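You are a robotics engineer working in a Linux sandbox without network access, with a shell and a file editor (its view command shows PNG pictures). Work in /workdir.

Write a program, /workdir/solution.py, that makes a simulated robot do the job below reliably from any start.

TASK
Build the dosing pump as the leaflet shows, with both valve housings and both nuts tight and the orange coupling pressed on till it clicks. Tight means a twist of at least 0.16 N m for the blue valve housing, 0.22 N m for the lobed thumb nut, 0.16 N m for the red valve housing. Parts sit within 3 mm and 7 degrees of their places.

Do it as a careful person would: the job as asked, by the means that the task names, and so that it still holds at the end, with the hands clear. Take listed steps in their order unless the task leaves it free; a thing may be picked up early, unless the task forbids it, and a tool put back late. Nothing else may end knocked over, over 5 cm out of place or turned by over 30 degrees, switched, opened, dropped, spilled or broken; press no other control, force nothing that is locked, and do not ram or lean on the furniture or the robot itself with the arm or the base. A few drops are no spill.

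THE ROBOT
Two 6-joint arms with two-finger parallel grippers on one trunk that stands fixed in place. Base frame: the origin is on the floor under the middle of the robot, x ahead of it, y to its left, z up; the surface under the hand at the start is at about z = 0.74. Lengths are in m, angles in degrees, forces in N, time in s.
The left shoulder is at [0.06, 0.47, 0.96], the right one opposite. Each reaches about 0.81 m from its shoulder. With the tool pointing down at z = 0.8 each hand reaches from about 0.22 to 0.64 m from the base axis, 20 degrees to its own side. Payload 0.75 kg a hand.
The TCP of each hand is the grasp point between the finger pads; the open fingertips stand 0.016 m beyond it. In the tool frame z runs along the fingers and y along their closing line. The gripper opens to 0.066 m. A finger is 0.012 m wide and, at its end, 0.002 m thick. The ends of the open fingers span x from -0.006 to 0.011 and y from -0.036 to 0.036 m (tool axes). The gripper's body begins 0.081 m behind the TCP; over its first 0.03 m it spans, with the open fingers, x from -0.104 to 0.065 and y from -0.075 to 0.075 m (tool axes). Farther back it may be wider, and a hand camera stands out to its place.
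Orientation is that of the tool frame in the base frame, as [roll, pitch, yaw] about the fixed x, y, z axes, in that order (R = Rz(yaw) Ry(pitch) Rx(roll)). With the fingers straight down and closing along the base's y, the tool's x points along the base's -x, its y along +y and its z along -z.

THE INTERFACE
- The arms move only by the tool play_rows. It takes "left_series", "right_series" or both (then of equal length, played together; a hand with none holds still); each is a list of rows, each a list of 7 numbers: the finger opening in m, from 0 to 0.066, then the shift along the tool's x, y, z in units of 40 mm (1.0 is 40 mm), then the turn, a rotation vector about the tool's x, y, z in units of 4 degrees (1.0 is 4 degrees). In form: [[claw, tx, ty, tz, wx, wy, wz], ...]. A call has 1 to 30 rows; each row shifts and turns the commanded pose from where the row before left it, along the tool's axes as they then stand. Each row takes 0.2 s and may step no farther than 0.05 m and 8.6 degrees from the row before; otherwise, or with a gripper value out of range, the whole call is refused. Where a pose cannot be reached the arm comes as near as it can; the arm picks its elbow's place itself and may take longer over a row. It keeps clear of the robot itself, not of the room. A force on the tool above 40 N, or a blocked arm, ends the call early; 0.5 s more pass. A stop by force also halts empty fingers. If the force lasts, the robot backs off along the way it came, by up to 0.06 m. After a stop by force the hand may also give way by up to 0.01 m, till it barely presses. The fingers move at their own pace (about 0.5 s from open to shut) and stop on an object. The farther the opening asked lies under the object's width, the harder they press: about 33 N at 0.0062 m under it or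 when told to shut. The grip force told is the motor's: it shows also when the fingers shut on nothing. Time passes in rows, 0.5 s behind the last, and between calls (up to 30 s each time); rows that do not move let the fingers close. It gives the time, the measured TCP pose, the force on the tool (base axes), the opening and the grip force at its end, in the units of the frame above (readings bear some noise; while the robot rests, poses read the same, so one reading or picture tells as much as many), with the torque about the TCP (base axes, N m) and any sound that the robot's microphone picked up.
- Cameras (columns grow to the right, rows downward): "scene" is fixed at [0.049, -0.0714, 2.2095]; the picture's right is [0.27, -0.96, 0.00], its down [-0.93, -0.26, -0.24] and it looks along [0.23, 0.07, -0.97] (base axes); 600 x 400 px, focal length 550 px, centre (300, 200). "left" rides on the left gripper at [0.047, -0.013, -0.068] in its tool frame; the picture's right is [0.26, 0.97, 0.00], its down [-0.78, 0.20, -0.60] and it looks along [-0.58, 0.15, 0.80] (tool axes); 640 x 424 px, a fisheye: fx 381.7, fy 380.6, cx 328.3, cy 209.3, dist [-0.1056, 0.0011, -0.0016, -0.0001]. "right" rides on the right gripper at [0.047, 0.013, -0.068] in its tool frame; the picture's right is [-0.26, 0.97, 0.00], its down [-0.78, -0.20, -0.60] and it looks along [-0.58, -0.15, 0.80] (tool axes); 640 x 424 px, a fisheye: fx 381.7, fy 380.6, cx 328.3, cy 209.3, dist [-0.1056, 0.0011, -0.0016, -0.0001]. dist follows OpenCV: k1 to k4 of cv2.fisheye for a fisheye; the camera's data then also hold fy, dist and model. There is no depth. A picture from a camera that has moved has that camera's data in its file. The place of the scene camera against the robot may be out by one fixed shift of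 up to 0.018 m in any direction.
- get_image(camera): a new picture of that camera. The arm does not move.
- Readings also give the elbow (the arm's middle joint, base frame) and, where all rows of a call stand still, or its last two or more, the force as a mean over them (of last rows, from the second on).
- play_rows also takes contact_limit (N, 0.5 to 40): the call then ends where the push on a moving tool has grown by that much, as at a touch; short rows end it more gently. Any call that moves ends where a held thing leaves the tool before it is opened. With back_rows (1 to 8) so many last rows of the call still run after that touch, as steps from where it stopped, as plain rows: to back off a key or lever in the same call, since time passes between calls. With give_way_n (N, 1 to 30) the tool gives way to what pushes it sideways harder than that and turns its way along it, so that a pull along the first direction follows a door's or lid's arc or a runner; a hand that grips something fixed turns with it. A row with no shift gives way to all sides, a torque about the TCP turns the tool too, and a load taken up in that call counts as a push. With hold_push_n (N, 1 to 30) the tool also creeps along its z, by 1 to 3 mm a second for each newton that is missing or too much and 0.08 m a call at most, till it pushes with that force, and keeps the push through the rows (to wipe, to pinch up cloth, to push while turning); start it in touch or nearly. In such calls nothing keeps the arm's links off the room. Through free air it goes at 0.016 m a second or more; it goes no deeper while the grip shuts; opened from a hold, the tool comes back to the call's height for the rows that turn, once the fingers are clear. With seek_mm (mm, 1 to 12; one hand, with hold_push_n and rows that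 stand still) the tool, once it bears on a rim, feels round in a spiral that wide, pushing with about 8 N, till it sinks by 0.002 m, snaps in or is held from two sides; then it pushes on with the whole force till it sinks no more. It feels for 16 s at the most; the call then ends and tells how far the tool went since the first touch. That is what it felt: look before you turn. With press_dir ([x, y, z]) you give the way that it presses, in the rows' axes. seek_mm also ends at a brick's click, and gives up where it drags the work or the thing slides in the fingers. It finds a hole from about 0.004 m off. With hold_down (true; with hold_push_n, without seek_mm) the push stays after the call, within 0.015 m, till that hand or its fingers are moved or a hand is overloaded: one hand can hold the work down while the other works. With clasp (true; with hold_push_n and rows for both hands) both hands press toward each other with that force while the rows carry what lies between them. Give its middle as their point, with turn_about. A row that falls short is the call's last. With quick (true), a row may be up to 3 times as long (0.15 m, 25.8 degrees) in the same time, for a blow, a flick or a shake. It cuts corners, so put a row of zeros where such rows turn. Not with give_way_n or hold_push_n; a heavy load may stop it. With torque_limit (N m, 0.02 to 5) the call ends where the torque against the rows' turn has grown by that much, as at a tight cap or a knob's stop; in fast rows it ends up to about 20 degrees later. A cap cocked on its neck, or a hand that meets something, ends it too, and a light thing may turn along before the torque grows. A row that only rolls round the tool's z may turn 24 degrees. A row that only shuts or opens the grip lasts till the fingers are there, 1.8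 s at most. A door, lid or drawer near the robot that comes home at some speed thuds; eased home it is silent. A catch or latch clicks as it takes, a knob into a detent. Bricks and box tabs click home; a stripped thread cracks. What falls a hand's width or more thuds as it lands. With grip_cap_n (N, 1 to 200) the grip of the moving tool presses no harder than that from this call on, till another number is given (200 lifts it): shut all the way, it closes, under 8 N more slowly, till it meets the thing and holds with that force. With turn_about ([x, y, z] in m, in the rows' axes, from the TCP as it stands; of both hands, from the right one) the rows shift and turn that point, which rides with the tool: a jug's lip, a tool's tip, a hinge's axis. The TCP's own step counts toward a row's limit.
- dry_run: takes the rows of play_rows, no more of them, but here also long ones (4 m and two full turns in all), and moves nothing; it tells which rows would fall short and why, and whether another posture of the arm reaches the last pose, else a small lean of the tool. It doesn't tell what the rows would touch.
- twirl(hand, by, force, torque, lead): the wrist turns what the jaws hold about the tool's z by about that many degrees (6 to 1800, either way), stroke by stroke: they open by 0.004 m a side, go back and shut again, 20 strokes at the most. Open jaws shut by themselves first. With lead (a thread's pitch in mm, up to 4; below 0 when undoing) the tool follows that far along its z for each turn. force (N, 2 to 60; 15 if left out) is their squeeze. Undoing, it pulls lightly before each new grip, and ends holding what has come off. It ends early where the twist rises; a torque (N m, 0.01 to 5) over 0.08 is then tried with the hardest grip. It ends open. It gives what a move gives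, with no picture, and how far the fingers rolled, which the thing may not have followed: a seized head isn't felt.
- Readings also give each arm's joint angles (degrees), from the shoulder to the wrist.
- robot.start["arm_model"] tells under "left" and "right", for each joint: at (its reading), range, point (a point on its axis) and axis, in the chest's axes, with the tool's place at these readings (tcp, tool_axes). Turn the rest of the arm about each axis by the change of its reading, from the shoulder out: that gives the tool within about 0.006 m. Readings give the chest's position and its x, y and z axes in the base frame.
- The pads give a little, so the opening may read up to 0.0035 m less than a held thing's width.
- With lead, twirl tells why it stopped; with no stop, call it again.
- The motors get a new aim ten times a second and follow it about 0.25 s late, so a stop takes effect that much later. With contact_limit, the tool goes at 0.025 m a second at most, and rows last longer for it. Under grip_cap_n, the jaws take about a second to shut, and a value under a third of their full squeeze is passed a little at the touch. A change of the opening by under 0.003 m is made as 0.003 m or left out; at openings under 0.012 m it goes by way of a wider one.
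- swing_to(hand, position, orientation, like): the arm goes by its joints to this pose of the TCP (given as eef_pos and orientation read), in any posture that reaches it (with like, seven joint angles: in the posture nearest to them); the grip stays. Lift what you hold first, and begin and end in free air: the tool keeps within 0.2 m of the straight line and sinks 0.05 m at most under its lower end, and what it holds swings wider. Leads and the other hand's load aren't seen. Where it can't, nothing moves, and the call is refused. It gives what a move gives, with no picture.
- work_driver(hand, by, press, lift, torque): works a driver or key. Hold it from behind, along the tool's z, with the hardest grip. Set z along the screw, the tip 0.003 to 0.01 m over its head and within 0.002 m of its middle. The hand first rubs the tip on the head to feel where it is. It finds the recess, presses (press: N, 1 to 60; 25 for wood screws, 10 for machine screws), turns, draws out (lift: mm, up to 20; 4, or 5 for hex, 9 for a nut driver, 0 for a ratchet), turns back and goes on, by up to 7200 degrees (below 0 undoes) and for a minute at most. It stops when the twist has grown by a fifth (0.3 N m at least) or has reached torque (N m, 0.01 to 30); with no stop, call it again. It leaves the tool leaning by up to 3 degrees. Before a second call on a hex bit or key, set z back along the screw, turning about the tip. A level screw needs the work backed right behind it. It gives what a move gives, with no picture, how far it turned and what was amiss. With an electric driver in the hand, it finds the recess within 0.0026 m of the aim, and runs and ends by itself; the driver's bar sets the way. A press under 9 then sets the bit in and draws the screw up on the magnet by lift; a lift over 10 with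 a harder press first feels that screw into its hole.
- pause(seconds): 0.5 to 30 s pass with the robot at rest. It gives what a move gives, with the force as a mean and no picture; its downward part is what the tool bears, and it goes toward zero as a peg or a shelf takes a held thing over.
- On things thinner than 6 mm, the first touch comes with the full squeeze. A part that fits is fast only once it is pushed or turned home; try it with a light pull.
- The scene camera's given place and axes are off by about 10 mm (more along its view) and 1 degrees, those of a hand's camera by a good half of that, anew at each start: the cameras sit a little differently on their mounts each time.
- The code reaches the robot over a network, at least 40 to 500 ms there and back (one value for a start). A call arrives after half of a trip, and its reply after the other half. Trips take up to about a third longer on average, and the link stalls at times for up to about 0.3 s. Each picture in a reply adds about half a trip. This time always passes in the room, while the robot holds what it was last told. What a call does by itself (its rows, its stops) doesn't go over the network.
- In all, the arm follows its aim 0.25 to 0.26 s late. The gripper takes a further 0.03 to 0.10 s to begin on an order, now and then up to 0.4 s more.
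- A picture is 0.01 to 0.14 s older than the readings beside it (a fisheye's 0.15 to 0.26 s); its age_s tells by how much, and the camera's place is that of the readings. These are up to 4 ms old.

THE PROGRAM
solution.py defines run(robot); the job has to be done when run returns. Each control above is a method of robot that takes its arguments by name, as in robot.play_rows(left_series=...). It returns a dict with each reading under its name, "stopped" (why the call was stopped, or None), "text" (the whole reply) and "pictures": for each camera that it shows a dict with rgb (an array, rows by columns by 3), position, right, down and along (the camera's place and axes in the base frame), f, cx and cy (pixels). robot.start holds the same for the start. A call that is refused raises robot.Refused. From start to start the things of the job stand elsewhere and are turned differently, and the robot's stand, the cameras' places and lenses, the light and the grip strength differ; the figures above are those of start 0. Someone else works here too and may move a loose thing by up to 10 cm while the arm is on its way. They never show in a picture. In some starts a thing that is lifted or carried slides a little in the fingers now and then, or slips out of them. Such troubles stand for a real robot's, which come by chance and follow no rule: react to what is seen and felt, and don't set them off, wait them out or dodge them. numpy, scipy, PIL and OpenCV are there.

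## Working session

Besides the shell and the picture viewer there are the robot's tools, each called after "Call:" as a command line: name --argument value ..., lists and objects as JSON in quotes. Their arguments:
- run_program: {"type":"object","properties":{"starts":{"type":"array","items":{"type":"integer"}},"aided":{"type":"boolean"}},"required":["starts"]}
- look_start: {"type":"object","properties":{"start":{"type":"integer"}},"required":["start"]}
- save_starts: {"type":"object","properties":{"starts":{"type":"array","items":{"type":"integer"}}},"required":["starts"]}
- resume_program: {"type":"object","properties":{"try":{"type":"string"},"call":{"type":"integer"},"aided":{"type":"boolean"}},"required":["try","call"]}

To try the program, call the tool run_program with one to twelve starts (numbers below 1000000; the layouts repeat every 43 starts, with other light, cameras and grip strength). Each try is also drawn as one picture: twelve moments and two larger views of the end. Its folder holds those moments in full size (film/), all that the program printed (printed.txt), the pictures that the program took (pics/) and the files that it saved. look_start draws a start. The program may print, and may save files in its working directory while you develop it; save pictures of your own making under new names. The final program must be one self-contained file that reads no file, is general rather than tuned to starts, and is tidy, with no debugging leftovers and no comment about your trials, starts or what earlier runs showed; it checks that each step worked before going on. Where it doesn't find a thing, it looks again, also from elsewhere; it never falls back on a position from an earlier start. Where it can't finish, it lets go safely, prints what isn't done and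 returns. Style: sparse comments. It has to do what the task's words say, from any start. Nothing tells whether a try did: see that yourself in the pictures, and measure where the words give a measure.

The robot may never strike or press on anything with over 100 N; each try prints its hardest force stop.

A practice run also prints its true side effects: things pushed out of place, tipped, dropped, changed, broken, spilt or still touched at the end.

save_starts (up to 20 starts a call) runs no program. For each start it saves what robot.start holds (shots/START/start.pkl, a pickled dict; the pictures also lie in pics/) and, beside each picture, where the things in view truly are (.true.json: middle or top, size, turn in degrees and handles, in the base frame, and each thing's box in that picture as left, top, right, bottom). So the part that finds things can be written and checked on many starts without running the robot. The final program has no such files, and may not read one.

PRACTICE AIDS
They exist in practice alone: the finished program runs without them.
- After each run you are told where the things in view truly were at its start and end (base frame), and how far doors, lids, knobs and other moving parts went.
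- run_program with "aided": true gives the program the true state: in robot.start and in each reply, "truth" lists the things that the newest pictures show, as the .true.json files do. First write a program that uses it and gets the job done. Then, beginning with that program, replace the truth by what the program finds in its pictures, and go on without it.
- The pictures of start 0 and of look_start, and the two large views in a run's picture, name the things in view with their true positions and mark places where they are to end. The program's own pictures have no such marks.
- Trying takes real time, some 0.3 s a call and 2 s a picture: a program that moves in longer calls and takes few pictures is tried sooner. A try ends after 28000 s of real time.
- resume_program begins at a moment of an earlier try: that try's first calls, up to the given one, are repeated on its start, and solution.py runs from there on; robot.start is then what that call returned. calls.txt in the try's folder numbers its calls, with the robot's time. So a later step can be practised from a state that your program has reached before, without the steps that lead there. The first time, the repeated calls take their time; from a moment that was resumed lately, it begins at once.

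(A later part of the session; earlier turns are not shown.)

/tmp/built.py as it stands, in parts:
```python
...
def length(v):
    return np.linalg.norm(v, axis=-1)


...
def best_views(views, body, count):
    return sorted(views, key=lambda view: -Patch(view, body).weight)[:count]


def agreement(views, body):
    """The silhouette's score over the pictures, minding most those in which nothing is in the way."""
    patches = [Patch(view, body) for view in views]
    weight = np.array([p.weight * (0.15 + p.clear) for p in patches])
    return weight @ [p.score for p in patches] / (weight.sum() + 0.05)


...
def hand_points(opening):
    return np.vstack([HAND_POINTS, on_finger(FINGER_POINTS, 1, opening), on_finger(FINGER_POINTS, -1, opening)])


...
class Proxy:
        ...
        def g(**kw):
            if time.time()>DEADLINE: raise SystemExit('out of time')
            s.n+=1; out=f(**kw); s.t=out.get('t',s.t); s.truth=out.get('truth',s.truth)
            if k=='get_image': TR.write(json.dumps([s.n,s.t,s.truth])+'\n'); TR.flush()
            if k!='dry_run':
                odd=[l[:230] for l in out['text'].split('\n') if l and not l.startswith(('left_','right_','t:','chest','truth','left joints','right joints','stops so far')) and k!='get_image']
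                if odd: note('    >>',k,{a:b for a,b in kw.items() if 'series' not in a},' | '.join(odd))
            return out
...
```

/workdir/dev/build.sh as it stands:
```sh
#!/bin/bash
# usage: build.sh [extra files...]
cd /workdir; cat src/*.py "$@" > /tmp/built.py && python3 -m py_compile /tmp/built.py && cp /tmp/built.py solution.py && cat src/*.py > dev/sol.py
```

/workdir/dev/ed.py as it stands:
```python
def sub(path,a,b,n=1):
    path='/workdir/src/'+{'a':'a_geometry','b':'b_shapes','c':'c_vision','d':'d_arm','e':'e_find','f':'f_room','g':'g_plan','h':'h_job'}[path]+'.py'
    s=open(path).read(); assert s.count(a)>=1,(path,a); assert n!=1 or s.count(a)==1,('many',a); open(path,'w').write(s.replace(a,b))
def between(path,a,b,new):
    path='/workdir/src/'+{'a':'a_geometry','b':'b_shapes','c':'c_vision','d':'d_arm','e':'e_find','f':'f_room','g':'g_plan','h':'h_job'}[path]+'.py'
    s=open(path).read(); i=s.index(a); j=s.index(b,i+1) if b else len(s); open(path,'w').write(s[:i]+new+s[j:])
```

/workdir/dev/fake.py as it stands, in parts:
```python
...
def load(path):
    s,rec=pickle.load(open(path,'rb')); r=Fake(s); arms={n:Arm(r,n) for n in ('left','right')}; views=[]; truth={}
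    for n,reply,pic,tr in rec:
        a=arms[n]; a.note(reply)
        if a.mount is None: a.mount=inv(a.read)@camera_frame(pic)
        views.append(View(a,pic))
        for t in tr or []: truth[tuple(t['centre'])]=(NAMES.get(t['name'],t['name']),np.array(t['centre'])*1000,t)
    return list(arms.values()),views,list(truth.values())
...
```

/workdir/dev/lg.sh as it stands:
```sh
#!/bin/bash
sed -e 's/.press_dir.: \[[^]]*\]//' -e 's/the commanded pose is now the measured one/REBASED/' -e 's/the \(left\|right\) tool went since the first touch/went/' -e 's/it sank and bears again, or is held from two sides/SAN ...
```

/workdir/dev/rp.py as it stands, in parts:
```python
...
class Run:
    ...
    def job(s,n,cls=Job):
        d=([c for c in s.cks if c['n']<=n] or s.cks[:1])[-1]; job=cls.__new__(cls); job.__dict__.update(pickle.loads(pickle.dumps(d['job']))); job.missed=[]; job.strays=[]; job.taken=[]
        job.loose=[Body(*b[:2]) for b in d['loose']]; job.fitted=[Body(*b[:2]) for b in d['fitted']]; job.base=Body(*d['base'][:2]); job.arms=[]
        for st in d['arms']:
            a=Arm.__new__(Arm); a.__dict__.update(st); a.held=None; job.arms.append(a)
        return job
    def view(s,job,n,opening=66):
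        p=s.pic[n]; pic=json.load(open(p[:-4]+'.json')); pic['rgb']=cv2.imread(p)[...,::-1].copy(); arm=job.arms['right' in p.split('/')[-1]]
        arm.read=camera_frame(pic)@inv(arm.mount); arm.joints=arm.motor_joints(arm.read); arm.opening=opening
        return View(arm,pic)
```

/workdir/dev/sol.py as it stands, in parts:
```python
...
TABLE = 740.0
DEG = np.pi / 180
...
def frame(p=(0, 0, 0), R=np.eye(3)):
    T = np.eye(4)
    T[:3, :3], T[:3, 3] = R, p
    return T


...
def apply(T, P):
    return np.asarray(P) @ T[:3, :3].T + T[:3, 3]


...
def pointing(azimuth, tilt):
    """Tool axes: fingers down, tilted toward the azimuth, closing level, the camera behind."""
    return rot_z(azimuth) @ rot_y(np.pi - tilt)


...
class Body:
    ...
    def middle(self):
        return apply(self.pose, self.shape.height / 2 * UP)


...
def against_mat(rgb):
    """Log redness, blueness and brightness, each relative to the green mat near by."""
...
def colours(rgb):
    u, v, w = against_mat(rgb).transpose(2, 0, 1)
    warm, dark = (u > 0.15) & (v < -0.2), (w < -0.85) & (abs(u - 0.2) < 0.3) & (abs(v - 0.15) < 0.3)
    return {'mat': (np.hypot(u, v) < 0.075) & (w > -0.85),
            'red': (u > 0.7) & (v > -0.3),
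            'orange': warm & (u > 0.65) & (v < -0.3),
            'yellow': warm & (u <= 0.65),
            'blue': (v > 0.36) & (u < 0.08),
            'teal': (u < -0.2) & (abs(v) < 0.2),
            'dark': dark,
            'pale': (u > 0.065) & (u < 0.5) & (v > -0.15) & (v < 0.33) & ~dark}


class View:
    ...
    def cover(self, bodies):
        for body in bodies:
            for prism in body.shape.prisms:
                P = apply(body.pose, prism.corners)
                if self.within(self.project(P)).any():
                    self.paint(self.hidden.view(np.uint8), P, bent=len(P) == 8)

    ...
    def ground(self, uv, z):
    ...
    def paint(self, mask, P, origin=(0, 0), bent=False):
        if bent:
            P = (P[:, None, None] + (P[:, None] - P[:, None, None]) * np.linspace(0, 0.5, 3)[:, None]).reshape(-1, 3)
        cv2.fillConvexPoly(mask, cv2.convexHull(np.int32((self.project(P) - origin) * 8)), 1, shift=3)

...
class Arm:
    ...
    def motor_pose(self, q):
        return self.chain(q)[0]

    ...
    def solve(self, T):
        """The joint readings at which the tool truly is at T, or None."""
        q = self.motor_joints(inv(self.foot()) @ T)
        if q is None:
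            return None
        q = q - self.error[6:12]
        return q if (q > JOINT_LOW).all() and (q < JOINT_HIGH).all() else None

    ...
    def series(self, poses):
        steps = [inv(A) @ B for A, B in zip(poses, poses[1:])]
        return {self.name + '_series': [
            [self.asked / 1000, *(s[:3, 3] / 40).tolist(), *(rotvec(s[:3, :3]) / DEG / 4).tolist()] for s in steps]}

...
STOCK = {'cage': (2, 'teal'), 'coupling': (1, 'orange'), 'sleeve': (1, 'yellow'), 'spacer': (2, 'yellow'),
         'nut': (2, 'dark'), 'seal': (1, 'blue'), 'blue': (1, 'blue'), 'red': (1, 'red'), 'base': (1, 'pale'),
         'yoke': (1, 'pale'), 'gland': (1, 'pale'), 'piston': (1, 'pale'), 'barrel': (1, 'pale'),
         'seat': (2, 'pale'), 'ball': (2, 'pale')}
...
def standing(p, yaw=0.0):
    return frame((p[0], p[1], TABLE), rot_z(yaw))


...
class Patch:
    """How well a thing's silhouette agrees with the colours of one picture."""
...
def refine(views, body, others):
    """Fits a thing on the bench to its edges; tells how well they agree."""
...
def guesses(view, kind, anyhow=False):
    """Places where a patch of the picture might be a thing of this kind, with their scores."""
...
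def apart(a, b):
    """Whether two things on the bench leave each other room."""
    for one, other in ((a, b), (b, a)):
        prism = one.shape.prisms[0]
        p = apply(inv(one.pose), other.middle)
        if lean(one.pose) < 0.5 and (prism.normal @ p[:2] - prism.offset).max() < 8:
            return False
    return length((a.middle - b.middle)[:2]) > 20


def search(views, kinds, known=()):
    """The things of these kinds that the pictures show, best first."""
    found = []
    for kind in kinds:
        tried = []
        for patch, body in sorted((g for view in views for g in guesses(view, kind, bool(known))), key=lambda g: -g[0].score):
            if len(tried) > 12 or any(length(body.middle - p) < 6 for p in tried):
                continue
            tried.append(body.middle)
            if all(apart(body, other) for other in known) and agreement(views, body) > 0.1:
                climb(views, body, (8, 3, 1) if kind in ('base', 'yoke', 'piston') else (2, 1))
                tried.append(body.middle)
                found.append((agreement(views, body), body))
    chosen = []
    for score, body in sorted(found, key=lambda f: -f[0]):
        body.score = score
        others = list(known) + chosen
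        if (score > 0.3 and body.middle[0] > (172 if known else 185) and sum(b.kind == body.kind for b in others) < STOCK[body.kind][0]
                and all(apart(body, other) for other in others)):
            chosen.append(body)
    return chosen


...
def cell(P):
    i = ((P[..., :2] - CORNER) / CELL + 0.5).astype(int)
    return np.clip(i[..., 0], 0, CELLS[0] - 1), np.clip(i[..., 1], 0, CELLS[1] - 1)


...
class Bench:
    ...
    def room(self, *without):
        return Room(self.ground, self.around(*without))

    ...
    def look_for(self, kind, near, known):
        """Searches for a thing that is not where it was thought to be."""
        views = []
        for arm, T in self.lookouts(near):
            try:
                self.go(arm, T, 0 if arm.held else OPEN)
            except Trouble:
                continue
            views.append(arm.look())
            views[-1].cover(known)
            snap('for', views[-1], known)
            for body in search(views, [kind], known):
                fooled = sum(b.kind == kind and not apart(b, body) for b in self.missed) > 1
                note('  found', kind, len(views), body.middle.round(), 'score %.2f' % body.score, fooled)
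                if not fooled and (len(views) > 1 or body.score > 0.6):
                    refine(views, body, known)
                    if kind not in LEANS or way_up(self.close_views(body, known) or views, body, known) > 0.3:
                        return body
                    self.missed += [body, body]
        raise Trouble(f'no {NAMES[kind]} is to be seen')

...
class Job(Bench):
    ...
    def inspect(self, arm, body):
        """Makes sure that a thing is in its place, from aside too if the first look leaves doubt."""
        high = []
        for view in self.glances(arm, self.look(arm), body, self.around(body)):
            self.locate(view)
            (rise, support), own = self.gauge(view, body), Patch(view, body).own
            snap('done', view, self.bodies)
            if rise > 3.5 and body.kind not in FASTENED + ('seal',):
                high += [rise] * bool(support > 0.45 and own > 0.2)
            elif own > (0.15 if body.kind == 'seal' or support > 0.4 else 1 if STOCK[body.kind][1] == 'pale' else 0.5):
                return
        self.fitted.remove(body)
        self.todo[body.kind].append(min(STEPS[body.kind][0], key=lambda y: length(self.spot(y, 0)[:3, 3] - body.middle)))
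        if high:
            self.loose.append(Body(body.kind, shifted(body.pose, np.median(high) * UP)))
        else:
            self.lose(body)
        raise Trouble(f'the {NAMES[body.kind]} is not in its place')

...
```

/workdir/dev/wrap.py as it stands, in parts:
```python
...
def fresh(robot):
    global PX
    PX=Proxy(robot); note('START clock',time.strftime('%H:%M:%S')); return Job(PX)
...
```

```bash
cd /workdir; dev/lg.sh 053_start20 200 | awk '$1>=757' | head -20; dev/lg.sh 053_start23 220 | awk '$1>=738' | head -30; ls runs/053_start23/pics | tail -5; ls runs/053_start27/pics | head -30 | tr '\n' ' '; cat dev/mont.py
```

```text
 757 MOVE barrel right cost 3.4 at [327. -69. 777.] to [ 484. -199.  777.]
 763   STRAY barrel [327. -69. 777.]
 763   look barrel support 0.00 patch 0.00 [0. 0.] tilt -1 [54. 33. 83.  3. 68. -5.]
 763 TROUBLE the barrel is no longer there
 767   found barrel 1 [689.  39. 762.] score 0.43 False
 770   found barrel 2 [694.  41. 762.] score 0.46 False
 782   ways 90/-1 0.33 0.13; 90/179 0.31 0.14; 90/-90 0.25 0.07; 90/149 0.18 0.09; 90/-137 0.13 0.10;
 782 TROUBLE no way to bring the barrel to its place
 782 TROUBLE no way to bring the barrel to its place
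 782 TROUBLE no way to bring the barrel to its place
 782 TROUBLE no way to bring the barrel to its place
 738   base support 0.66 n 1439 [-0.4  0.2  0.2] z 0.7 yaw -0.4
 738   gauge gland support 0.59 [-0.1  0.3  0.2] z 102.7 own 0.94
 738 CHECKPOINT gland t 1108.4 clock 22:12:08 cpu 102
 738 MOVE yoke right cost 16.2 at [ 250. -329.  745.] to [391.   3. 859.]
 742   look yoke support 1.00 patch 0.76 [ 1. -0.] tilt -30 [ 13.   9. 153.  60.  36.  36.]
 743     >> {} right hand out of reach, approached as far as the arm can: row 2 (row 2: the arm would meet the robot's body; short by 0.003 m and 0.0 degrees)
 743   approach 1 [  1.8  -4.2 -30.4  -1.2  -0.4   0.1]
 743 TROUBLE the fingers did not get round the yoke
 743 MOVE yoke right cost 13.7 at [ 251. -329.  745.] to [391.   3. 859.]
 746   look yoke support 1.00 patch 0.86 [-0.5  0.3] tilt 29 [  14.    7.  153.   58.   34. -141.]
 747     >> {} right hand out of reach, approached as far as the arm can: row 1 (row 1: the arm would meet the robot's body; short by 0.007 m and 0.0 degrees)
 747   approach 1 [ -2.7   0.7 -31.   -0.1   0.7   0.1]
 747 TROUBLE the fingers did not get round the yoke
 747 RELAY yoke right cost 18.6 at [ 251. -329.  745.] to [270.  68. 740.] lean 0
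 751     >> {} right hand out of reach, approached as far as the arm can: row 1 (row 1: the arm would meet the robot's body; short by 0.013 m and 0.0 degrees)
 751 TROUBLE the arm was stopped on its way
 751 RELAY yoke right cost 18.6 at [ 251. -329.  745.] to [270.  68. 740.] lean 0
 755 TROUBLE no free way for the hand
 755 RELAY yoke right cost 18.6 at [ 251. -329.  745.] to [270.  68. 740.] lean 0
 759 TROUBLE no free way for the hand
793_right.png
797_right.json
797_right.png
801_right.json
801_right.png
000_left.json 000_left.png 000_right.json 000_right.png 000_scene.json 000_scene.png 005_left.json 005_left.png 007_left.json 007_left.png 010_left.json 010_left.png 013_left.json 013_left.png 015_left.json 015_left.png 018_left.json 018_left.png 020_left.json 020_left.png 023_left.json 023_left.png 025_left.json 025_left.png 028_left.json 028_left.png 032_right.json 032_right.png 034_right.json 034_right.png import sys,glob
from PIL import Image, ImageDraw
def mont(files,out,cols=3,scale=1.0,rot=False):
    ims=[Image.open(f).convert('RGB') for f in files]
    if rot: ims=[i.rotate(180) for i in ims]
    ims=[i.resize((int(i.width*scale),int(i.height*scale)),Image.LANCZOS) for i in ims]
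    w=max(i.width for i in ims);h=max(i.height for i in ims)
    W=Image.new('RGB',(w*cols,h*((len(ims)+cols-1)//cols)))
    for k,(m,f) in enumerate(zip(ims,files)):
        ImageDraw.Draw(m).text((3,3),f.split('/')[-1],fill=(255,255,0))
        W.paste(m,(k%cols*w,k//cols*h))
    W.save(out)
if __name__=='__main__':
    mont(sys.argv[4:],'/tmp/a.png',int(sys.argv[1]),float(sys.argv[2]),sys.argv[3]=='r')
```

View /workdir/runs/053_start23/film.png

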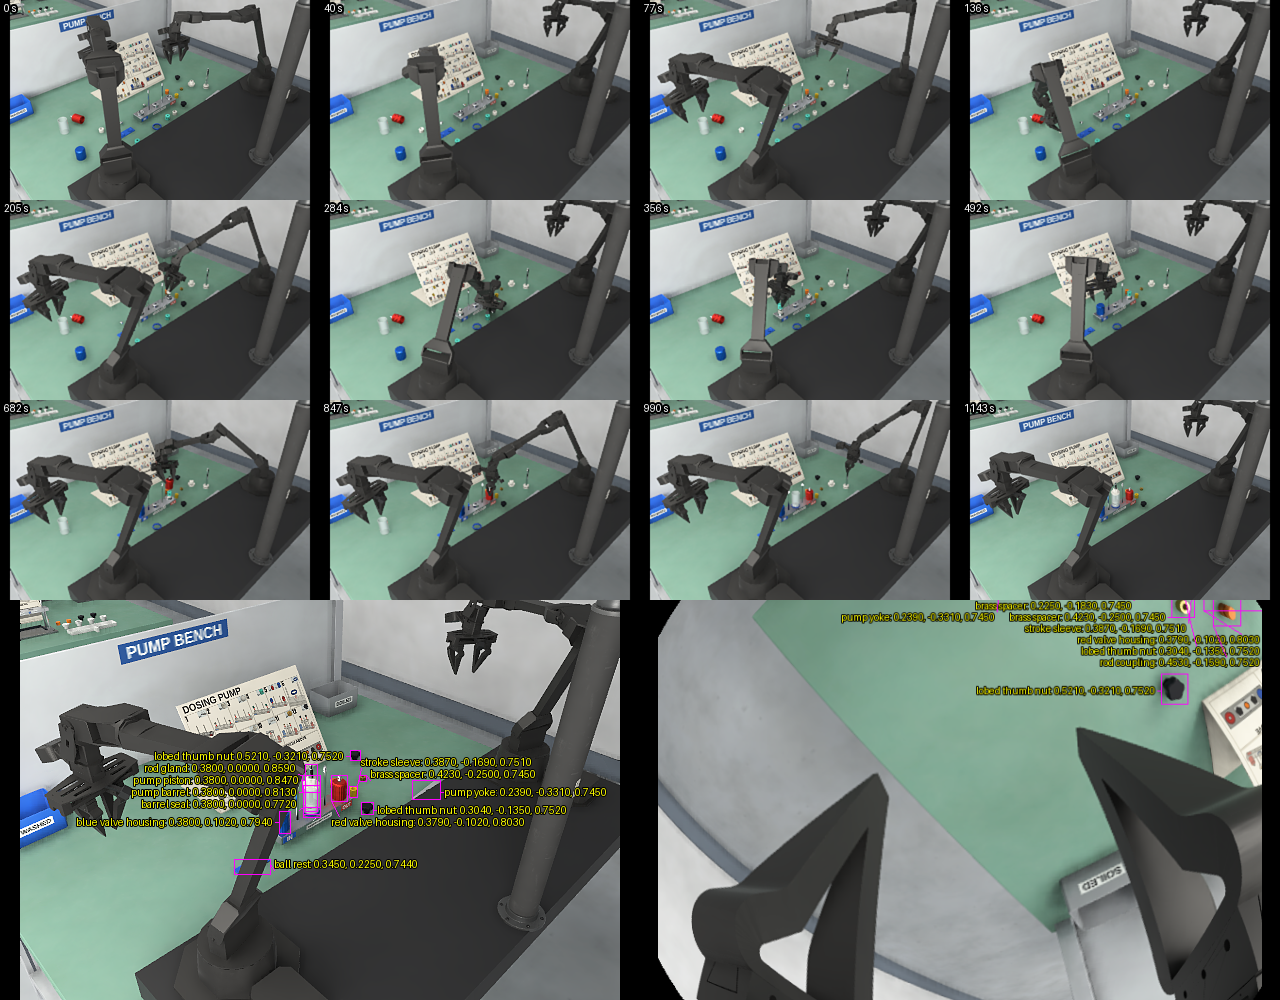

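```bash
cd /workdir; ls runs/053_start20/o_07[5-9]*; ls runs/053_start27/o_0[12]* | head -20; python3 dev/mont.py 2 1 n runs/053_start20/o_0767_for.jpg runs/053_start20/o_0770_for.jpg $(ls runs/053_start27/o_0*_for.jpg | head -2)
```

```text
runs/053_start20/o_0763_gone.jpg
runs/053_start20/o_0763_stray.jpg
runs/053_start20/o_0767_for.jpg
runs/053_start20/o_0770_for.jpg
runs/053_start27/o_0137_shut.jpg
runs/053_start27/o_0143_base.jpg
runs/053_start27/o_0153_in.jpg
runs/053_start27/o_0157_done.jpg
runs/053_start27/o_0167_shut.jpg
runs/053_start27/o_0172_base.jpg
runs/053_start27/o_0176_in.jpg
runs/053_start27/o_0181_done.jpg
runs/053_start27/o_0192_shut.jpg
runs/053_start27/o_0198_base.jpg
runs/053_start27/o_0213_done.jpg
runs/053_start27/o_0217_for.jpg
runs/053_start27/o_0220_for.jpg
runs/053_start27/o_0223_for.jpg
runs/053_start27/o_0226_for.jpg
runs/053_start27/o_0229_for.jpg
runs/053_start27/o_0232_for.jpg
runs/053_start27/o_0235_for.jpg
runs/053_start27/o_0238_for.jpg
runs/053_start27/o_0241_for.jpg
```

View /tmp/a.png

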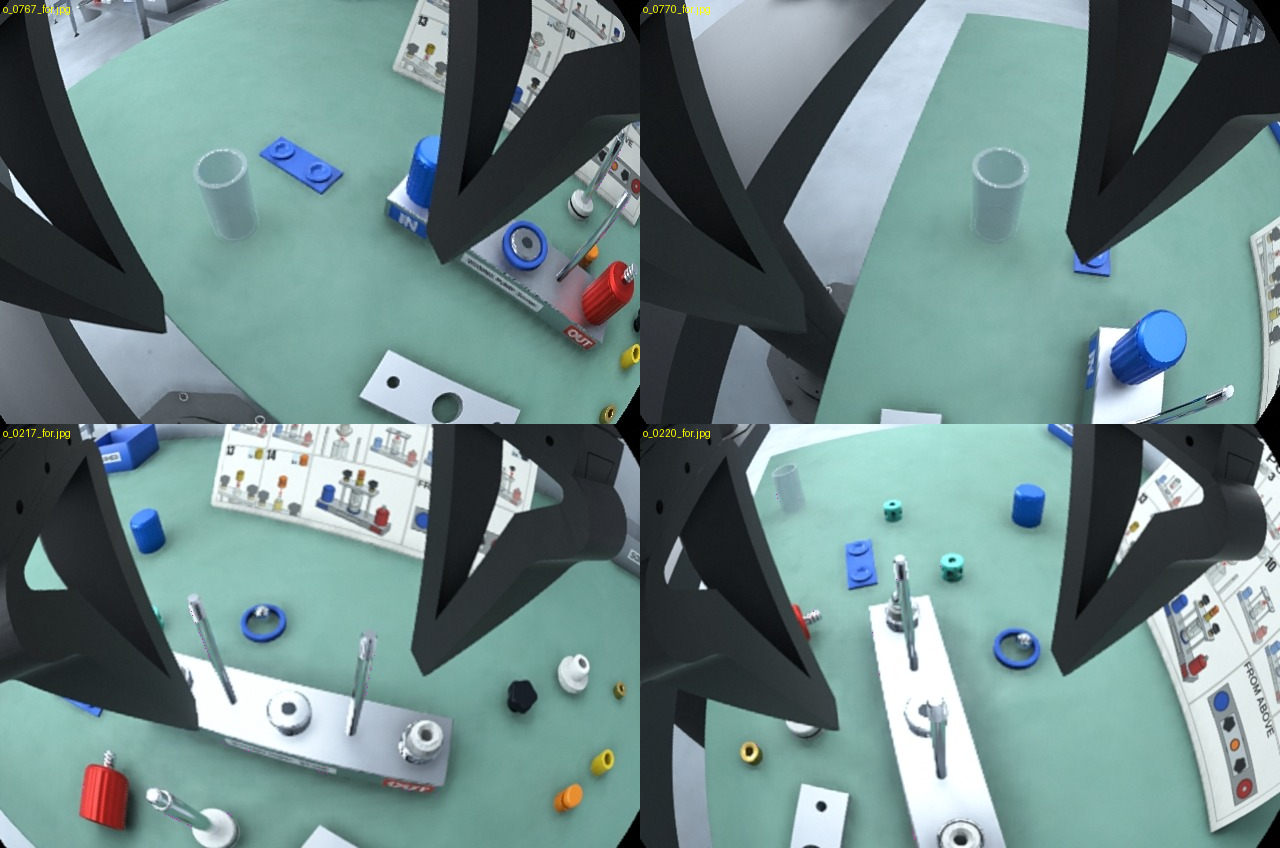

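```bash
cd /workdir; cat src/*.py > dev/sol.py; cd dev; cat > t_b20.py <<'E'
from rp import *
r=Run('053_start20'); job=r.job(760)
job.loose=[b for b in job.loose if b.kind!='barrel']
views=[r.view(job,n) for n in (767,770)]
tiles=[]
for v in views:
    v.cover(job.bodies)
    b=Body('barrel',standing((360,26))); refine([v],b,job.bodies); p=Patch(v,b)
    print(b.middle,p.score,p.own,p.clear,[(g[0].score,g[1].middle.round()) for g in guesses(v,'barrel',True)])
    u,vv,w=against_mat(v.rgb).transpose(2,0,1)
    m=np.zeros(v.rgb.shape[:2],np.uint8); v.paint(m,apply(b.pose,b.shape.corners)); m=m>0
    print(np.percentile(u[m],[10,30,50,70,90]),np.percentile(vv[m],[10,50,90]),np.percentile(w[m],[10,50,90]))
    tiles.append(np.hstack([np.dstack([np.uint8(np.clip(u*1000+60,0,255))]*3),np.uint8(np.dstack([v.colour['pale'],v.colour['mat'],v.hidden]))*200])[::-1,::-1])
cv2.imwrite('/tmp/a.png',np.vstack(tiles))
E
python3 t_b20.py
```

```text
[359.2   24.1  777.25] 0.3625962360992301 0.18199315654405473 1.0 [(np.float64(0.42261616027007815), array([690.,  39., 762.])), (np.float64(0.22316484626219138), array([367.,  48., 762.]))]
[0.01 0.03 0.04 0.05 0.1 ] [0.03 0.06 0.08] [-0.22 -0.13  0.03]
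[359.2   24.   777.25] 0.27280180364828854 0.15433490469358474 1.0 []
[0.01 0.02 0.04 0.04 0.1 ] [0.03 0.05 0.07] [-0.22 -0.12  0.04]
```

View /tmp/a.png

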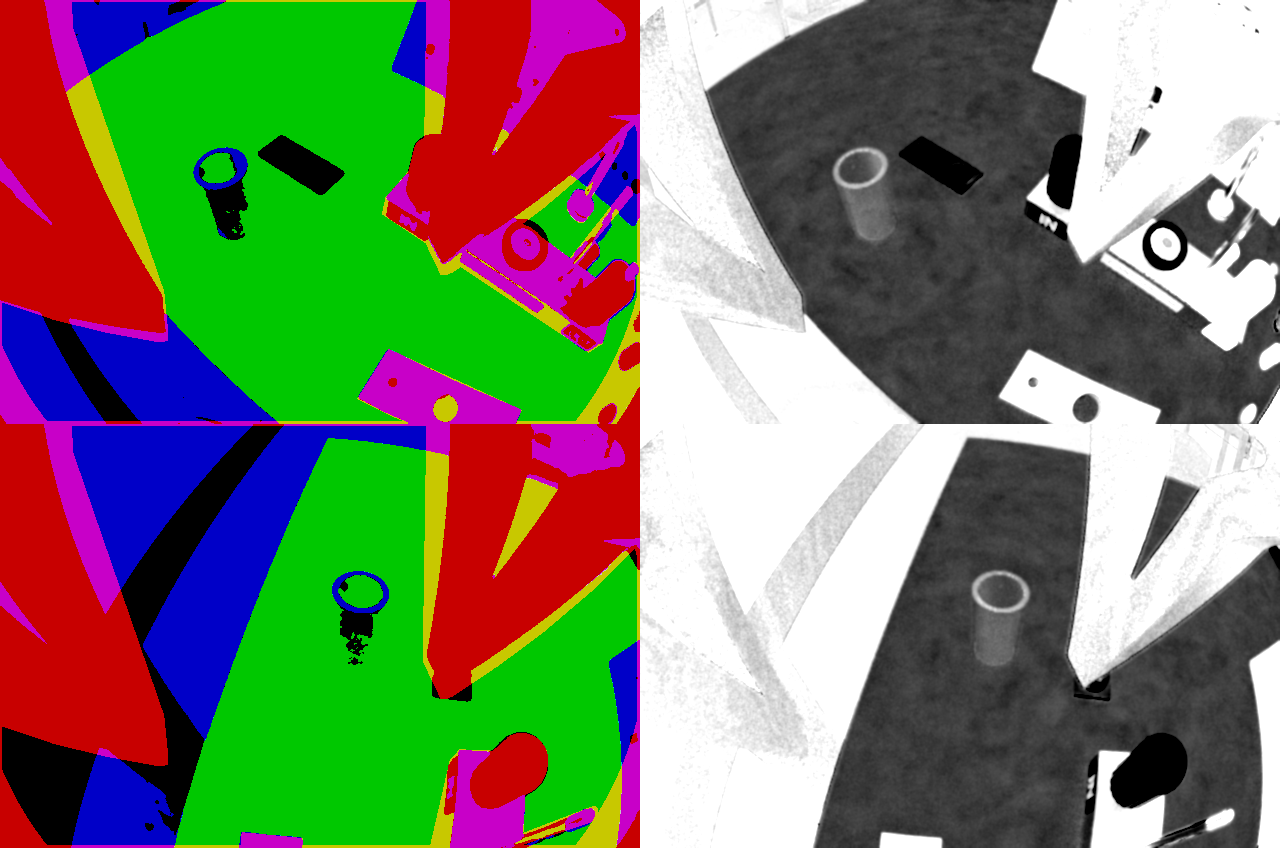

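```bash
cd /workdir/dev; cat > t_bar.py <<'E'
from rp import *
import sys
def variants(rgb):
    log = np.log(cv2.GaussianBlur(rgb.astype(np.float32), (0, 0), 0.8) + 8)
    full = np.dstack([log[..., 0] - log[..., 1], log[..., 2] - log[..., 1], log[..., 1]])
    small = full[::4, ::4]; u, v, w = small.transpose(2, 0, 1)
    green = (u < -0.1) & (u > -0.6) & (v < 0.12) & (v > -0.4) & (w > 3.9) & (u + v < -0.2)
    usual = np.median(small[green], 0)
    mat = cv2.erode(np.float32(green & (length(small[..., :2] - usual[:2]) < 0.07)), np.ones((3, 3)))[..., None]
    both = np.dstack([small * mat, mat])
    near, far = cv2.GaussianBlur(both, (0, 0), 5), cv2.GaussianBlur(both, (0, 0), 18)
    wide = (far[..., :3] + 1e-3 * usual) / (far[..., 3:] + 1e-3)
    local = (near[..., :3] + 0.02 * wide) / (near[..., 3:] + 0.02)
    return [full - cv2.resize(np.float32(x), rgb.shape[1::-1]) for x in (local,wide)],usual
for d in sorted(glob.glob('/workdir/runs/053_*')+glob.glob('/workdir/runs/049_*')):
    r=Run(d.split('/')[-1]); job=r.job(0); b=next(x for x in job.loose if x.kind=='barrel')
    views=best_views([r.view(job,n) for n in sorted(r.pic) if n<45],b,4); I=[[],[]];O=[[],[]]
    for v in views:
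        m=np.zeros(v.rgb.shape[:2],np.uint8); v.paint(m,apply(b.pose,b.shape.corners))
        inn=(cv2.erode(m,np.ones((5,5)))>0)&~v.hidden; out=(cv2.dilate(m,np.ones((31,31)))>cv2.dilate(m,np.ones((9,9))))&~v.hidden&v.colour['mat']
        X,usual=variants(v.rgb)
        for k in range(2): I[k].append(X[k][inn]); O[k].append(X[k][out])
    s=''
    for k in range(2):
        i,o=np.vstack(I[k]),np.vstack(O[k]); s+=f' | u {np.percentile(i[:,0],[15,50]).round(2)} u+v {np.percentile(i[:,:2].sum(1),[15,50]).round(2)} out {np.percentile(o[:,:2].sum(1),[90,99]).round(2)}'
    print(d[-11:],'%.2f'%agreement(views,b),usual[:2].round(2),s)
E
python3 t_bar.py
```

```text
49_start129 0.67 [-0.26 -0.09]  | u [0.02 0.12] u+v [0.05 0.19] out [0.01 0.02] | u [0.03 0.12] u+v [0.07 0.19] out [0.02 0.03]
49_start132 0.72 [-0.28 -0.1 ]  | u [0.04 0.15] u+v [0.08 0.24] out [0.01 0.03] | u [0.05 0.16] u+v [0.09 0.24] out [0.02 0.03]
49_start135 0.61 [-0.29 -0.08]  | u [0.03 0.12] u+v [0.06 0.18] out [0.02 0.03] | u [0.03 0.12] u+v [0.08 0.18] out [0.02 0.04]
49_start138 0.71 [-0.23 -0.08]  | u [0.04 0.1 ] u+v [0.1  0.16] out [0.01 0.02] | u [0.04 0.1 ] u+v [0.1  0.17] out [0.02 0.03]
49_start141 0.55 [-0.27 -0.09]  | u [0.1  0.16] u+v [0.18 0.27] out [0.02 0.04] | u [0.09 0.16] u+v [0.18 0.26] out [0.01 0.03]
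49_start144 0.86 [-0.22 -0.13]  | u [0.09 0.15] u+v [0.15 0.23] out [0.01 0.03] | u [0.08 0.15] u+v [0.15 0.23] out [0.01 0.03]
49_start146 0.57 [-0.25 -0.11]  | u [0.11 0.16] u+v [0.2  0.26] out [0.01 0.05] | u [0.11 0.17] u+v [0.19 0.26] out [0.02 0.05]
49_start147 0.68 [-0.41 -0.  ]  | u [0.03 0.1 ] u+v [0.06 0.17] out [0.02 0.04] | u [0.04 0.1 ] u+v [0.07 0.18] out [0.03 0.05]
049_start87 0.66 [-0.25 -0.06]  | u [0.04 0.11] u+v [0.1  0.18] out [0.01 0.02] | u [0.04 0.11] u+v [0.1  0.18] out [0.01 0.02]
049_start91 0.72 [-0.24 -0.12]  | u [0.02 0.17] u+v [0.04 0.25] out [0.01 0.02] | u [0.03 0.17] u+v [0.07 0.25] out [0.02 0.03]
049_start93 0.62 [-0.31 -0.03]  | u [0.03 0.1 ] u+v [0.08 0.17] out [0.01 0.02] | u [0.03 0.11] u+v [0.09 0.18] out [0.02 0.03]
049_start99 0.84 [-0.29 -0.08]  | u [0.11 0.17] u+v [0.19 0.27] out [0.04 0.05] | u [0.11 0.17] u+v [0.19 0.28] out [0.04 0.05]
053_start20 0.84 [-0.3  -0.05]  | u [0.08 0.12] u+v [0.16 0.21] out [0.01 0.02] | u [0.08 0.12] u+v [0.15 0.21] out [0.01 0.02]
053_start21 0.68 [-0.23 -0.14]  | u [0.04 0.12] u+v [0.08 0.2 ] out [0.01 0.03] | u [0.04 0.12] u+v [0.09 0.21] out [0.02 0.04]
053_start22 0.75 [-0.26 -0.1 ]  | u [0.05 0.12] u+v [0.12 0.2 ] out [0.01 0.03] | u [0.06 0.12] u+v [0.12 0.2 ] out [0.02 0.03]
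053_start23 0.76 [-0.25 -0.11]  | u [0.06 0.12] u+v [0.12 0.2 ] out [0.01 0.02] | u [0.06 0.12] u+v [0.12 0.2 ] out [0.01 0.02]
053_start24 0.81 [-0.36 -0.03]  | u [0.07 0.14] u+v [0.14 0.21] out [0.01 0.02] | u [0.08 0.14] u+v [0.14 0.22] out [0.01 0.02]
053_start25 0.70 [-0.29 -0.07]  | u [0.05 0.1 ] u+v [0.1  0.17] out [0.01 0.04] | u [0.05 0.1 ] u+v [0.11 0.18] out [0.02 0.05]
053_start26 0.79 [-0.29 -0.11]  | u [0.07 0.13] u+v [0.16 0.23] out [0.02 0.03] | u [0.08 0.14] u+v [0.16 0.24] out [0.02 0.04]
053_start27 0.48 [-0.29 -0.05]  | u [0.01 0.06] u+v [0.04 0.13] out [0.01 0.03] | u [0.02 0.06] u+v [0.06 0.13] out [0.03 0.04]
053_start28 0.64 [-0.25 -0.08]  | u [0.04 0.09] u+v [0.08 0.16] out [0.02 0.03] | u [0.04 0.09] u+v [0.09 0.17] out [0.02 0.05]
053_start29 0.73 [-0.33 -0.07]  | u [0.05 0.16] u+v [0.1  0.25] out [0.02 0.05] | u [0.06 0.16] u+v [0.11 0.25] out [0.02 0.06]
053_start30 0.68 [-0.3  -0.09]  | u [0.01 0.11] u+v [0.03 0.18] out [0.02 0.03] | u [0.02 0.11] u+v [0.04 0.18] out [0.02 0.03]
053_start31 0.76 [-0.32 -0.09]  | u [0.07 0.16] u+v [0.12 0.24] out [0.02 0.03] | u [0.07 0.16] u+v [0.12 0.24] out [0.02 0.04]
```

```bash
cd /workdir/dev; cat > e_tmp.py <<'E'
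from ed import *
sub('c','''    return {'mat':''','''    plain = (u < 0.5) & (v > -0.15) & (v < 0.33) & ~dark
    return {'mat':''')
sub('c','''            'pale': (u > 0.065) & (u < 0.5) & (v > -0.15) & (v < 0.33) & ~dark}''','''            'pale': (u > 0.065) & greyish,
            'clear': (u > 0.02) & (u + v > 0.06) & greyish}''')
sub('c','    plain = (u','    greyish = (u')
sub('e',"'barrel': (1, 'pale')","'barrel': (1, 'clear')")
sub('h',"STOCK[body.kind][1] == 'pale'","STOCK[body.kind][1] in ('pale', 'clear')")
sub('e','''    """Whether two things on the bench leave each other room."""
''','''    """Whether two things on the bench leave each other room; a ball may lie inside the seal."""
    if {a.kind, b.kind} == {'ball', 'seal'}:
        return True
''')
sub('e','''def search(views, kinds, known=()):
    """The things of these kinds that the pictures show, best first."""
''','''def search(views, kinds, known=(), ground=None):
    """The things of these kinds that the pictures show, best first; none where the ground is known to be taken."""
''')
sub('e','''        if (score > 0.3 and body.middle[0] > (172 if known else 185) and sum(b.kind == body.kind for b in others) < STOCK[body.kind][0]
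''','''        free = body.middle[0] > 185 if ground is None else ground[cell(body.middle)] < TABLE + 10
        if (score > 0.3 and free and sum(b.kind == body.kind for b in others) < STOCK[body.kind][0]
''')
sub('h','search(views, [kind], known)','search(views, [kind], known, self.ground)')
E
python3 e_tmp.py; cat ../src/*.py > sol.py; cat t_sv.py; cat fake.py; cat > m2.py <<'E'
def run(robot):
    job=fresh(robot); out=[]
    for arm,ys in ((job.arms[1],(-560,-470,-400,-330,-200,0,100)),(job.arms[0],(330,))):
        for y,z,(az,tilt),op in product(ys,(745,790),((90,0),(90,30),(-90,-30),(-90,30),(0,0),(0,-25),(180,0),(180,25),(45,0),(-45,0)),(62,)):
            arm.asked=op
            Ts=[frame((x,y,z),pointing(az*DEG,tilt*DEG)) for x in np.arange(320,140,-6.5)]
            qs=[arm.solve(T) for T in Ts]
            if qs[0] is None: continue
            k=sum(1 for _ in takewhile(lambda q:q is not None,qs))
            poses=[arm.read,arm.motor_pose((arm.joints+qs[0])/2)]+Ts[:k]
            try: t=robot.dry_run(**arm.series(poses))['text']
            except robot.Refused as e: t='REF '+str(e)
            out.append((arm.name,y,z,az,tilt,k,t))
    pickle.dump(out,open('plat.pkl','wb'))
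E
cd ..; dev/build.sh dev/wrap.py dev/m2.py
```

```text
# re-runs the survey's vision on the pictures of earlier runs and compares with the truth
from rp import *
LONG={'valve seat':'seat','valve ball':'ball','ball cage':'cage','brass spacer':'spacer','barrel seal':'seal','pump barrel':'barrel','pump piston':'piston','rod gland':'gland','pump yoke':'yoke','stroke sleeve':'sleeve','blue valve housing':'blue','red valve housing':'red','lobed thumb nut':'nut','rod coupling':'coupling','pump block':'base'}
for name in sys.argv[1:]:
    r=Run(name); job=r.job(0); n0=r.cks[0]['n']
    for a in job.arms: a.error=np.zeros(18); a.calibrated=False
    views=[r.view(job,n) for n in sorted(r.pic) if n<=n0][:20]
    t0=time.time(); found=calibrate(job.arms,views)
    T={}
    for n in sorted(r.truth):
        if n<=n0:
            for t in r.truth[n]: T[(t['name'],round(t['centre'][0],2),round(t['centre'][1],2))]=t
    err=[]
    for b in found:
        c=[length(np.array(t['centre'][:2])*1000-b.middle[:2]) for t in T.values() if LONG.get(t['name'])==b.kind]
        err.append((round(min(c,default=999)),b.kind,round(b.score,2)))
    print(name,len(views),len(found),'%.0fs'%(time.time()-t0),sorted(err)[-3:],'lowest',sorted((e[2],e[1]) for e in err)[:3],[e for e in err if e[1]=='base'],flush=True)
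import sys,pickle,time; sys.path.insert(0,'/workdir/dev')
from sol import *
np.set_printoptions(precision=2,suppress=True,linewidth=200)
class Fake:
    def __init__(s,start): s.start=start
NAMES={'valve seat':'seat','valve ball':'ball','ball cage':'cage','brass spacer':'spacer','barrel seal':'seal','pump barrel':'barrel','pump piston':'piston','rod gland':'gland','pump yoke':'yoke','stroke sleeve':'sleeve','blue valve housing':'blue','red valve housing':'red','lobed thumb nut':'nut'}
def load(path):
    s,rec=pickle.load(open(path,'rb')); r=Fake(s); arms={n:Arm(r,n) for n in ('left','right')}; views=[]; truth={}
    for n,reply,pic,tr in rec:
        a=arms[n]; a.note(reply)
        if a.mount is None: a.mount=inv(a.read)@camera_frame(pic)
        views.append(View(a,pic))
        for t in tr or []: truth[tuple(t['centre'])]=(NAMES.get(t['name'],t['name']),np.array(t['centre'])*1000,t)
    return list(arms.values()),views,list(truth.values())
def draw(view,bodies,up=1,box=None,hid=False):
    im=view.rgb.copy()
    if hid: im[view.hidden]=im[view.hidden]//2+np.uint8([60,0,60])
    o=np.zeros(2)
    if box is not None: im=im[box[1]:box[3],box[0]:box[2]]; o=np.array(box[:2])
    im=cv2.resize(im,None,fx=up,fy=up,interpolation=cv2.INTER_CUBIC)
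    for b in bodies:
        P,_=b.shape.outline(apply(inv(b.pose),view.eye),3*view.scale(b.middle)); P=apply(b.pose,P); P=P[view.shows(P,[x for x in bodies if x is not b])]
        for u in (view.project(P)-o+0.5)*up-0.5: cv2.circle(im,tuple(np.int32(np.round(u))),1 if up>1 else 0,(255,0,255),-1)
    return im
def save(ims,cols,path='/tmp/a.png',flip=True,scale=1):
    h=max(i.shape[0] for i in ims); w=max(i.shape[1] for i in ims); W=np.zeros((h*((len(ims)+cols-1)//cols),w*cols,3),np.uint8)
    for k,i in enumerate(ims): W[k//cols*h:k//cols*h+i.shape[0],k%cols*w:k%cols*w+i.shape[1]]=i[::-1,::-1] if flip else i
    cv2.imwrite(path,cv2.resize(W,None,fx=scale,fy=scale,interpolation=cv2.INTER_AREA)[...,::-1])
```

Call:
run_program --starts '[23]' --aided true

```text
start 23: the program ran to its end; ended at 18 s after 134 calls; force stops 0; side effects: none; picture: runs/054_start23/film.png
truly, at the start (base frame, m): valve seat middle [0.433, 0.303, 0.75], turned -89.0 degrees; valve ball middle [0.413, 0.2, 0.748], turned -173.0 degrees; ball cage middle [0.284, 0.006, 0.751], turned 129.0 degrees; brass spacer middle [0.225, -0.183, 0.745], turned -66.0 degrees; valve seat middle [0.286, -0.049, 0.75], turned 149.0 degrees; valve ball middle [0.448, 0.019, 0.748], turned -6.0 degrees; ball cage middle [0.25, 0.234, 0.751], turned 134.0 degrees; brass spacer middle [0.423, -0.25, 0.745], turned -118.0 degrees; barrel seal middle [0.274, 0.09, 0.744], turned -174.0 degrees; pump barrel middle [0.552, 0.429, 0.777], turned 22.0 degrees; pump piston middle [0.337, -0.373, 0.805], turned -114.0 degrees; rod gland middle [0.413, -0.328, 0.757], turned 90.0 degrees; pump yoke middle [0.239, -0.331, 0.745], turned -85.0 degrees; stroke sleeve middle [0.387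, -0.169, 0.751], turned -165.0 degrees; blue valve housing middle [0.353, 0.459, 0.765], turned -46.0 degrees; lobed thumb nut middle [0.521, -0.321, 0.752], turned 106.0 degrees
truly, at the end (base frame, m): valve seat middle [0.433, 0.303, 0.75], turned -89.0 degrees; valve ball middle [0.413, 0.2, 0.748], turned -173.0 degrees; ball cage middle [0.284, 0.006, 0.751], turned 129.0 degrees; brass spacer middle [0.225, -0.183, 0.745], turned -66.0 degrees; valve seat middle [0.286, -0.049, 0.75], turned 149.0 degrees; valve ball middle [0.448, 0.019, 0.748], turned -6.0 degrees; ball cage middle [0.25, 0.234, 0.751], turned 134.0 degrees; brass spacer middle [0.423, -0.25, 0.745], turned -118.0 degrees; barrel seal middle [0.274, 0.09, 0.744], turned -174.0 degrees; pump barrel middle [0.552, 0.429, 0.777], turned 22.0 degrees; pump piston middle [0.337, -0.373, 0.805], turned -114.0 degrees; rod gland middle [0.413, -0.328, 0.757], turned 90.0 degrees; pump yoke middle [0.239, -0.331, 0.745], turned -85.0 degrees; stroke sleeve middle [0.387, -0.169, 0.751], turned -165.0 degrees; blue valve housing middle [0.353, 0.459, 0.765], turned -46.0 degrees; lobed thumb nut middle [0.521, -0.321, 0.752], turned 106.0 degrees
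```

```bash
cd /workdir; python3 - <<'E'
import pickle
o=pickle.load(open('runs/054_start23/plat.pkl','rb')); print(len(o))
for x in o[20:70:12]: print(x[:6],x[6][:700])
E
```

```text
134
('right', -470, 745, -90, -30, 27) right hand would fall short: row 14, 15, 16, 17, 18, 19, 20, 21, 22, 23, 24, 25, 26, 27, 28 (row 14: the arm would meet the robot's body; short by 0.008 m and 0.0 degrees; no clear posture reaches the last pose from here)
('right', -470, 790, 45, 0, 20) right hand would fall short: row 16, 17, 18, 19, 20, 21 (row 16: the arm would meet the robot's body; short by 0.006 m and 0.0 degrees; no clear posture reaches the last pose from here)
('right', -400, 790, 90, 30, 20) right hand would fall short: row 15, 16, 17, 18, 19, 20, 21 (row 15: the arm would meet the robot's body; short by 0.007 m and 0.0 degrees; no clear posture reaches the last pose from here)
('right', -330, 745, 0, 0, 21) right hand would fall short: row 15, 16, 17, 18, 19, 20, 21, 22 (row 15: the arm would meet the robot's body; short by 0.005 m and 0.0 degrees; no clear posture reaches the last pose from here; it does with the tool turned by [0.0, 30.0, 1.0] degrees about the base axes)
('right', -330, 790, 180, 0, 28) right hand would fall short: row 22, 23, 24, 25, 26, 27, 28, 29 (row 22: the arm would meet the robot's body; short by 0.009 m and 0.0 degrees; no clear posture reaches the last pose from here)
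```

```bash
cd /workdir/dev; cat > t_plat.py <<'E'
from fake import *
import re
o=pickle.load(open('/workdir/runs/054_start23/plat.pkl','rb')); P0=hand_points(62); tab={}
for name,y,z,az,tilt,k,t in o:
    m=re.search(r'\(row (\d+): ([^;]*); short by (\S+) m',t)
    R=pointing(az*DEG,tilt*DEG); P=P0@R.T+[0,y,z]
    mine=174-P[P[:,2]<865+1,0].min()
    if m and 'body' in m[2]: x=320-6.5*(int(m[1])-2)+1000*float(m[3]); s='%4.0f'%(x-mine)
    elif m: s=' ?'+m[2][:2]
    else: s='<%3.0f'%(320-6.5*(k-1)-mine)
    tab.setdefault((z,az,tilt,round(mine)),{})[y]=s
for key,row in tab.items(): print('%-22s'%str(key),*[row.get(y,'    ') for y in (-560,-470,-400,-330,-200,0,100,330)])
E
python3 t_plat.py
```

```text
(745, 90, 0, 249)         1 <  6    1    1    1    2         1
(745, 90, 30, 249)        1 < -0 < 12 <  6    1    1    2    1
(745, -90, -30, 249)      1    1    1    1    1    1    2    1
(745, -90, 30, 249)    < 12 < -0    1    1    1           <  6
(745, 0, 0, 239)          0 < 16 <  3    2    0   -1         0
(745, 0, -25, 203)       -7   -8   -8  -10  -22  -20       -10
(745, 180, 0, 278)      -12        -4  -64  -66  -76       -64
(745, 45, 0, 248)       -10 <  7 < -6  -10  -10  -10       -10
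(745, -45, 0, 248)      -10 <  7 < -6  -10  -10  -10       -10
(790, 90, 0, 230)         4   12    4    4    3    2         3
(790, 90, 30, 249)      -14   -4   -6  -14  -14  -13  -13  -14
(790, -90, -30, 249)    -15   -4   -6  -13  -13  -14  -14  -14
(790, -90, 30, 249)      -6   -6  -13  -13  -14            -14
(790, 0, 0, 239)        -24  -10  -38  -40  -42  -44       -40
(790, 0, -25, 191)       -1   -1   -0   -1   -1   -1        -1
(790, 180, 0, 207)       44        50   -8   -9  -10        -9
(790, 45, 0, 238)        -3   -3   -4   -5   -7   -8        -5
(790, -45, 0, 238)       -3   -3   -4   -5   -6   -8        -5
(745, 180, 25, 227)                    -47  -47  -47       -47
(790, 180, 25, 186)                     -2   -2   -2        -2
```

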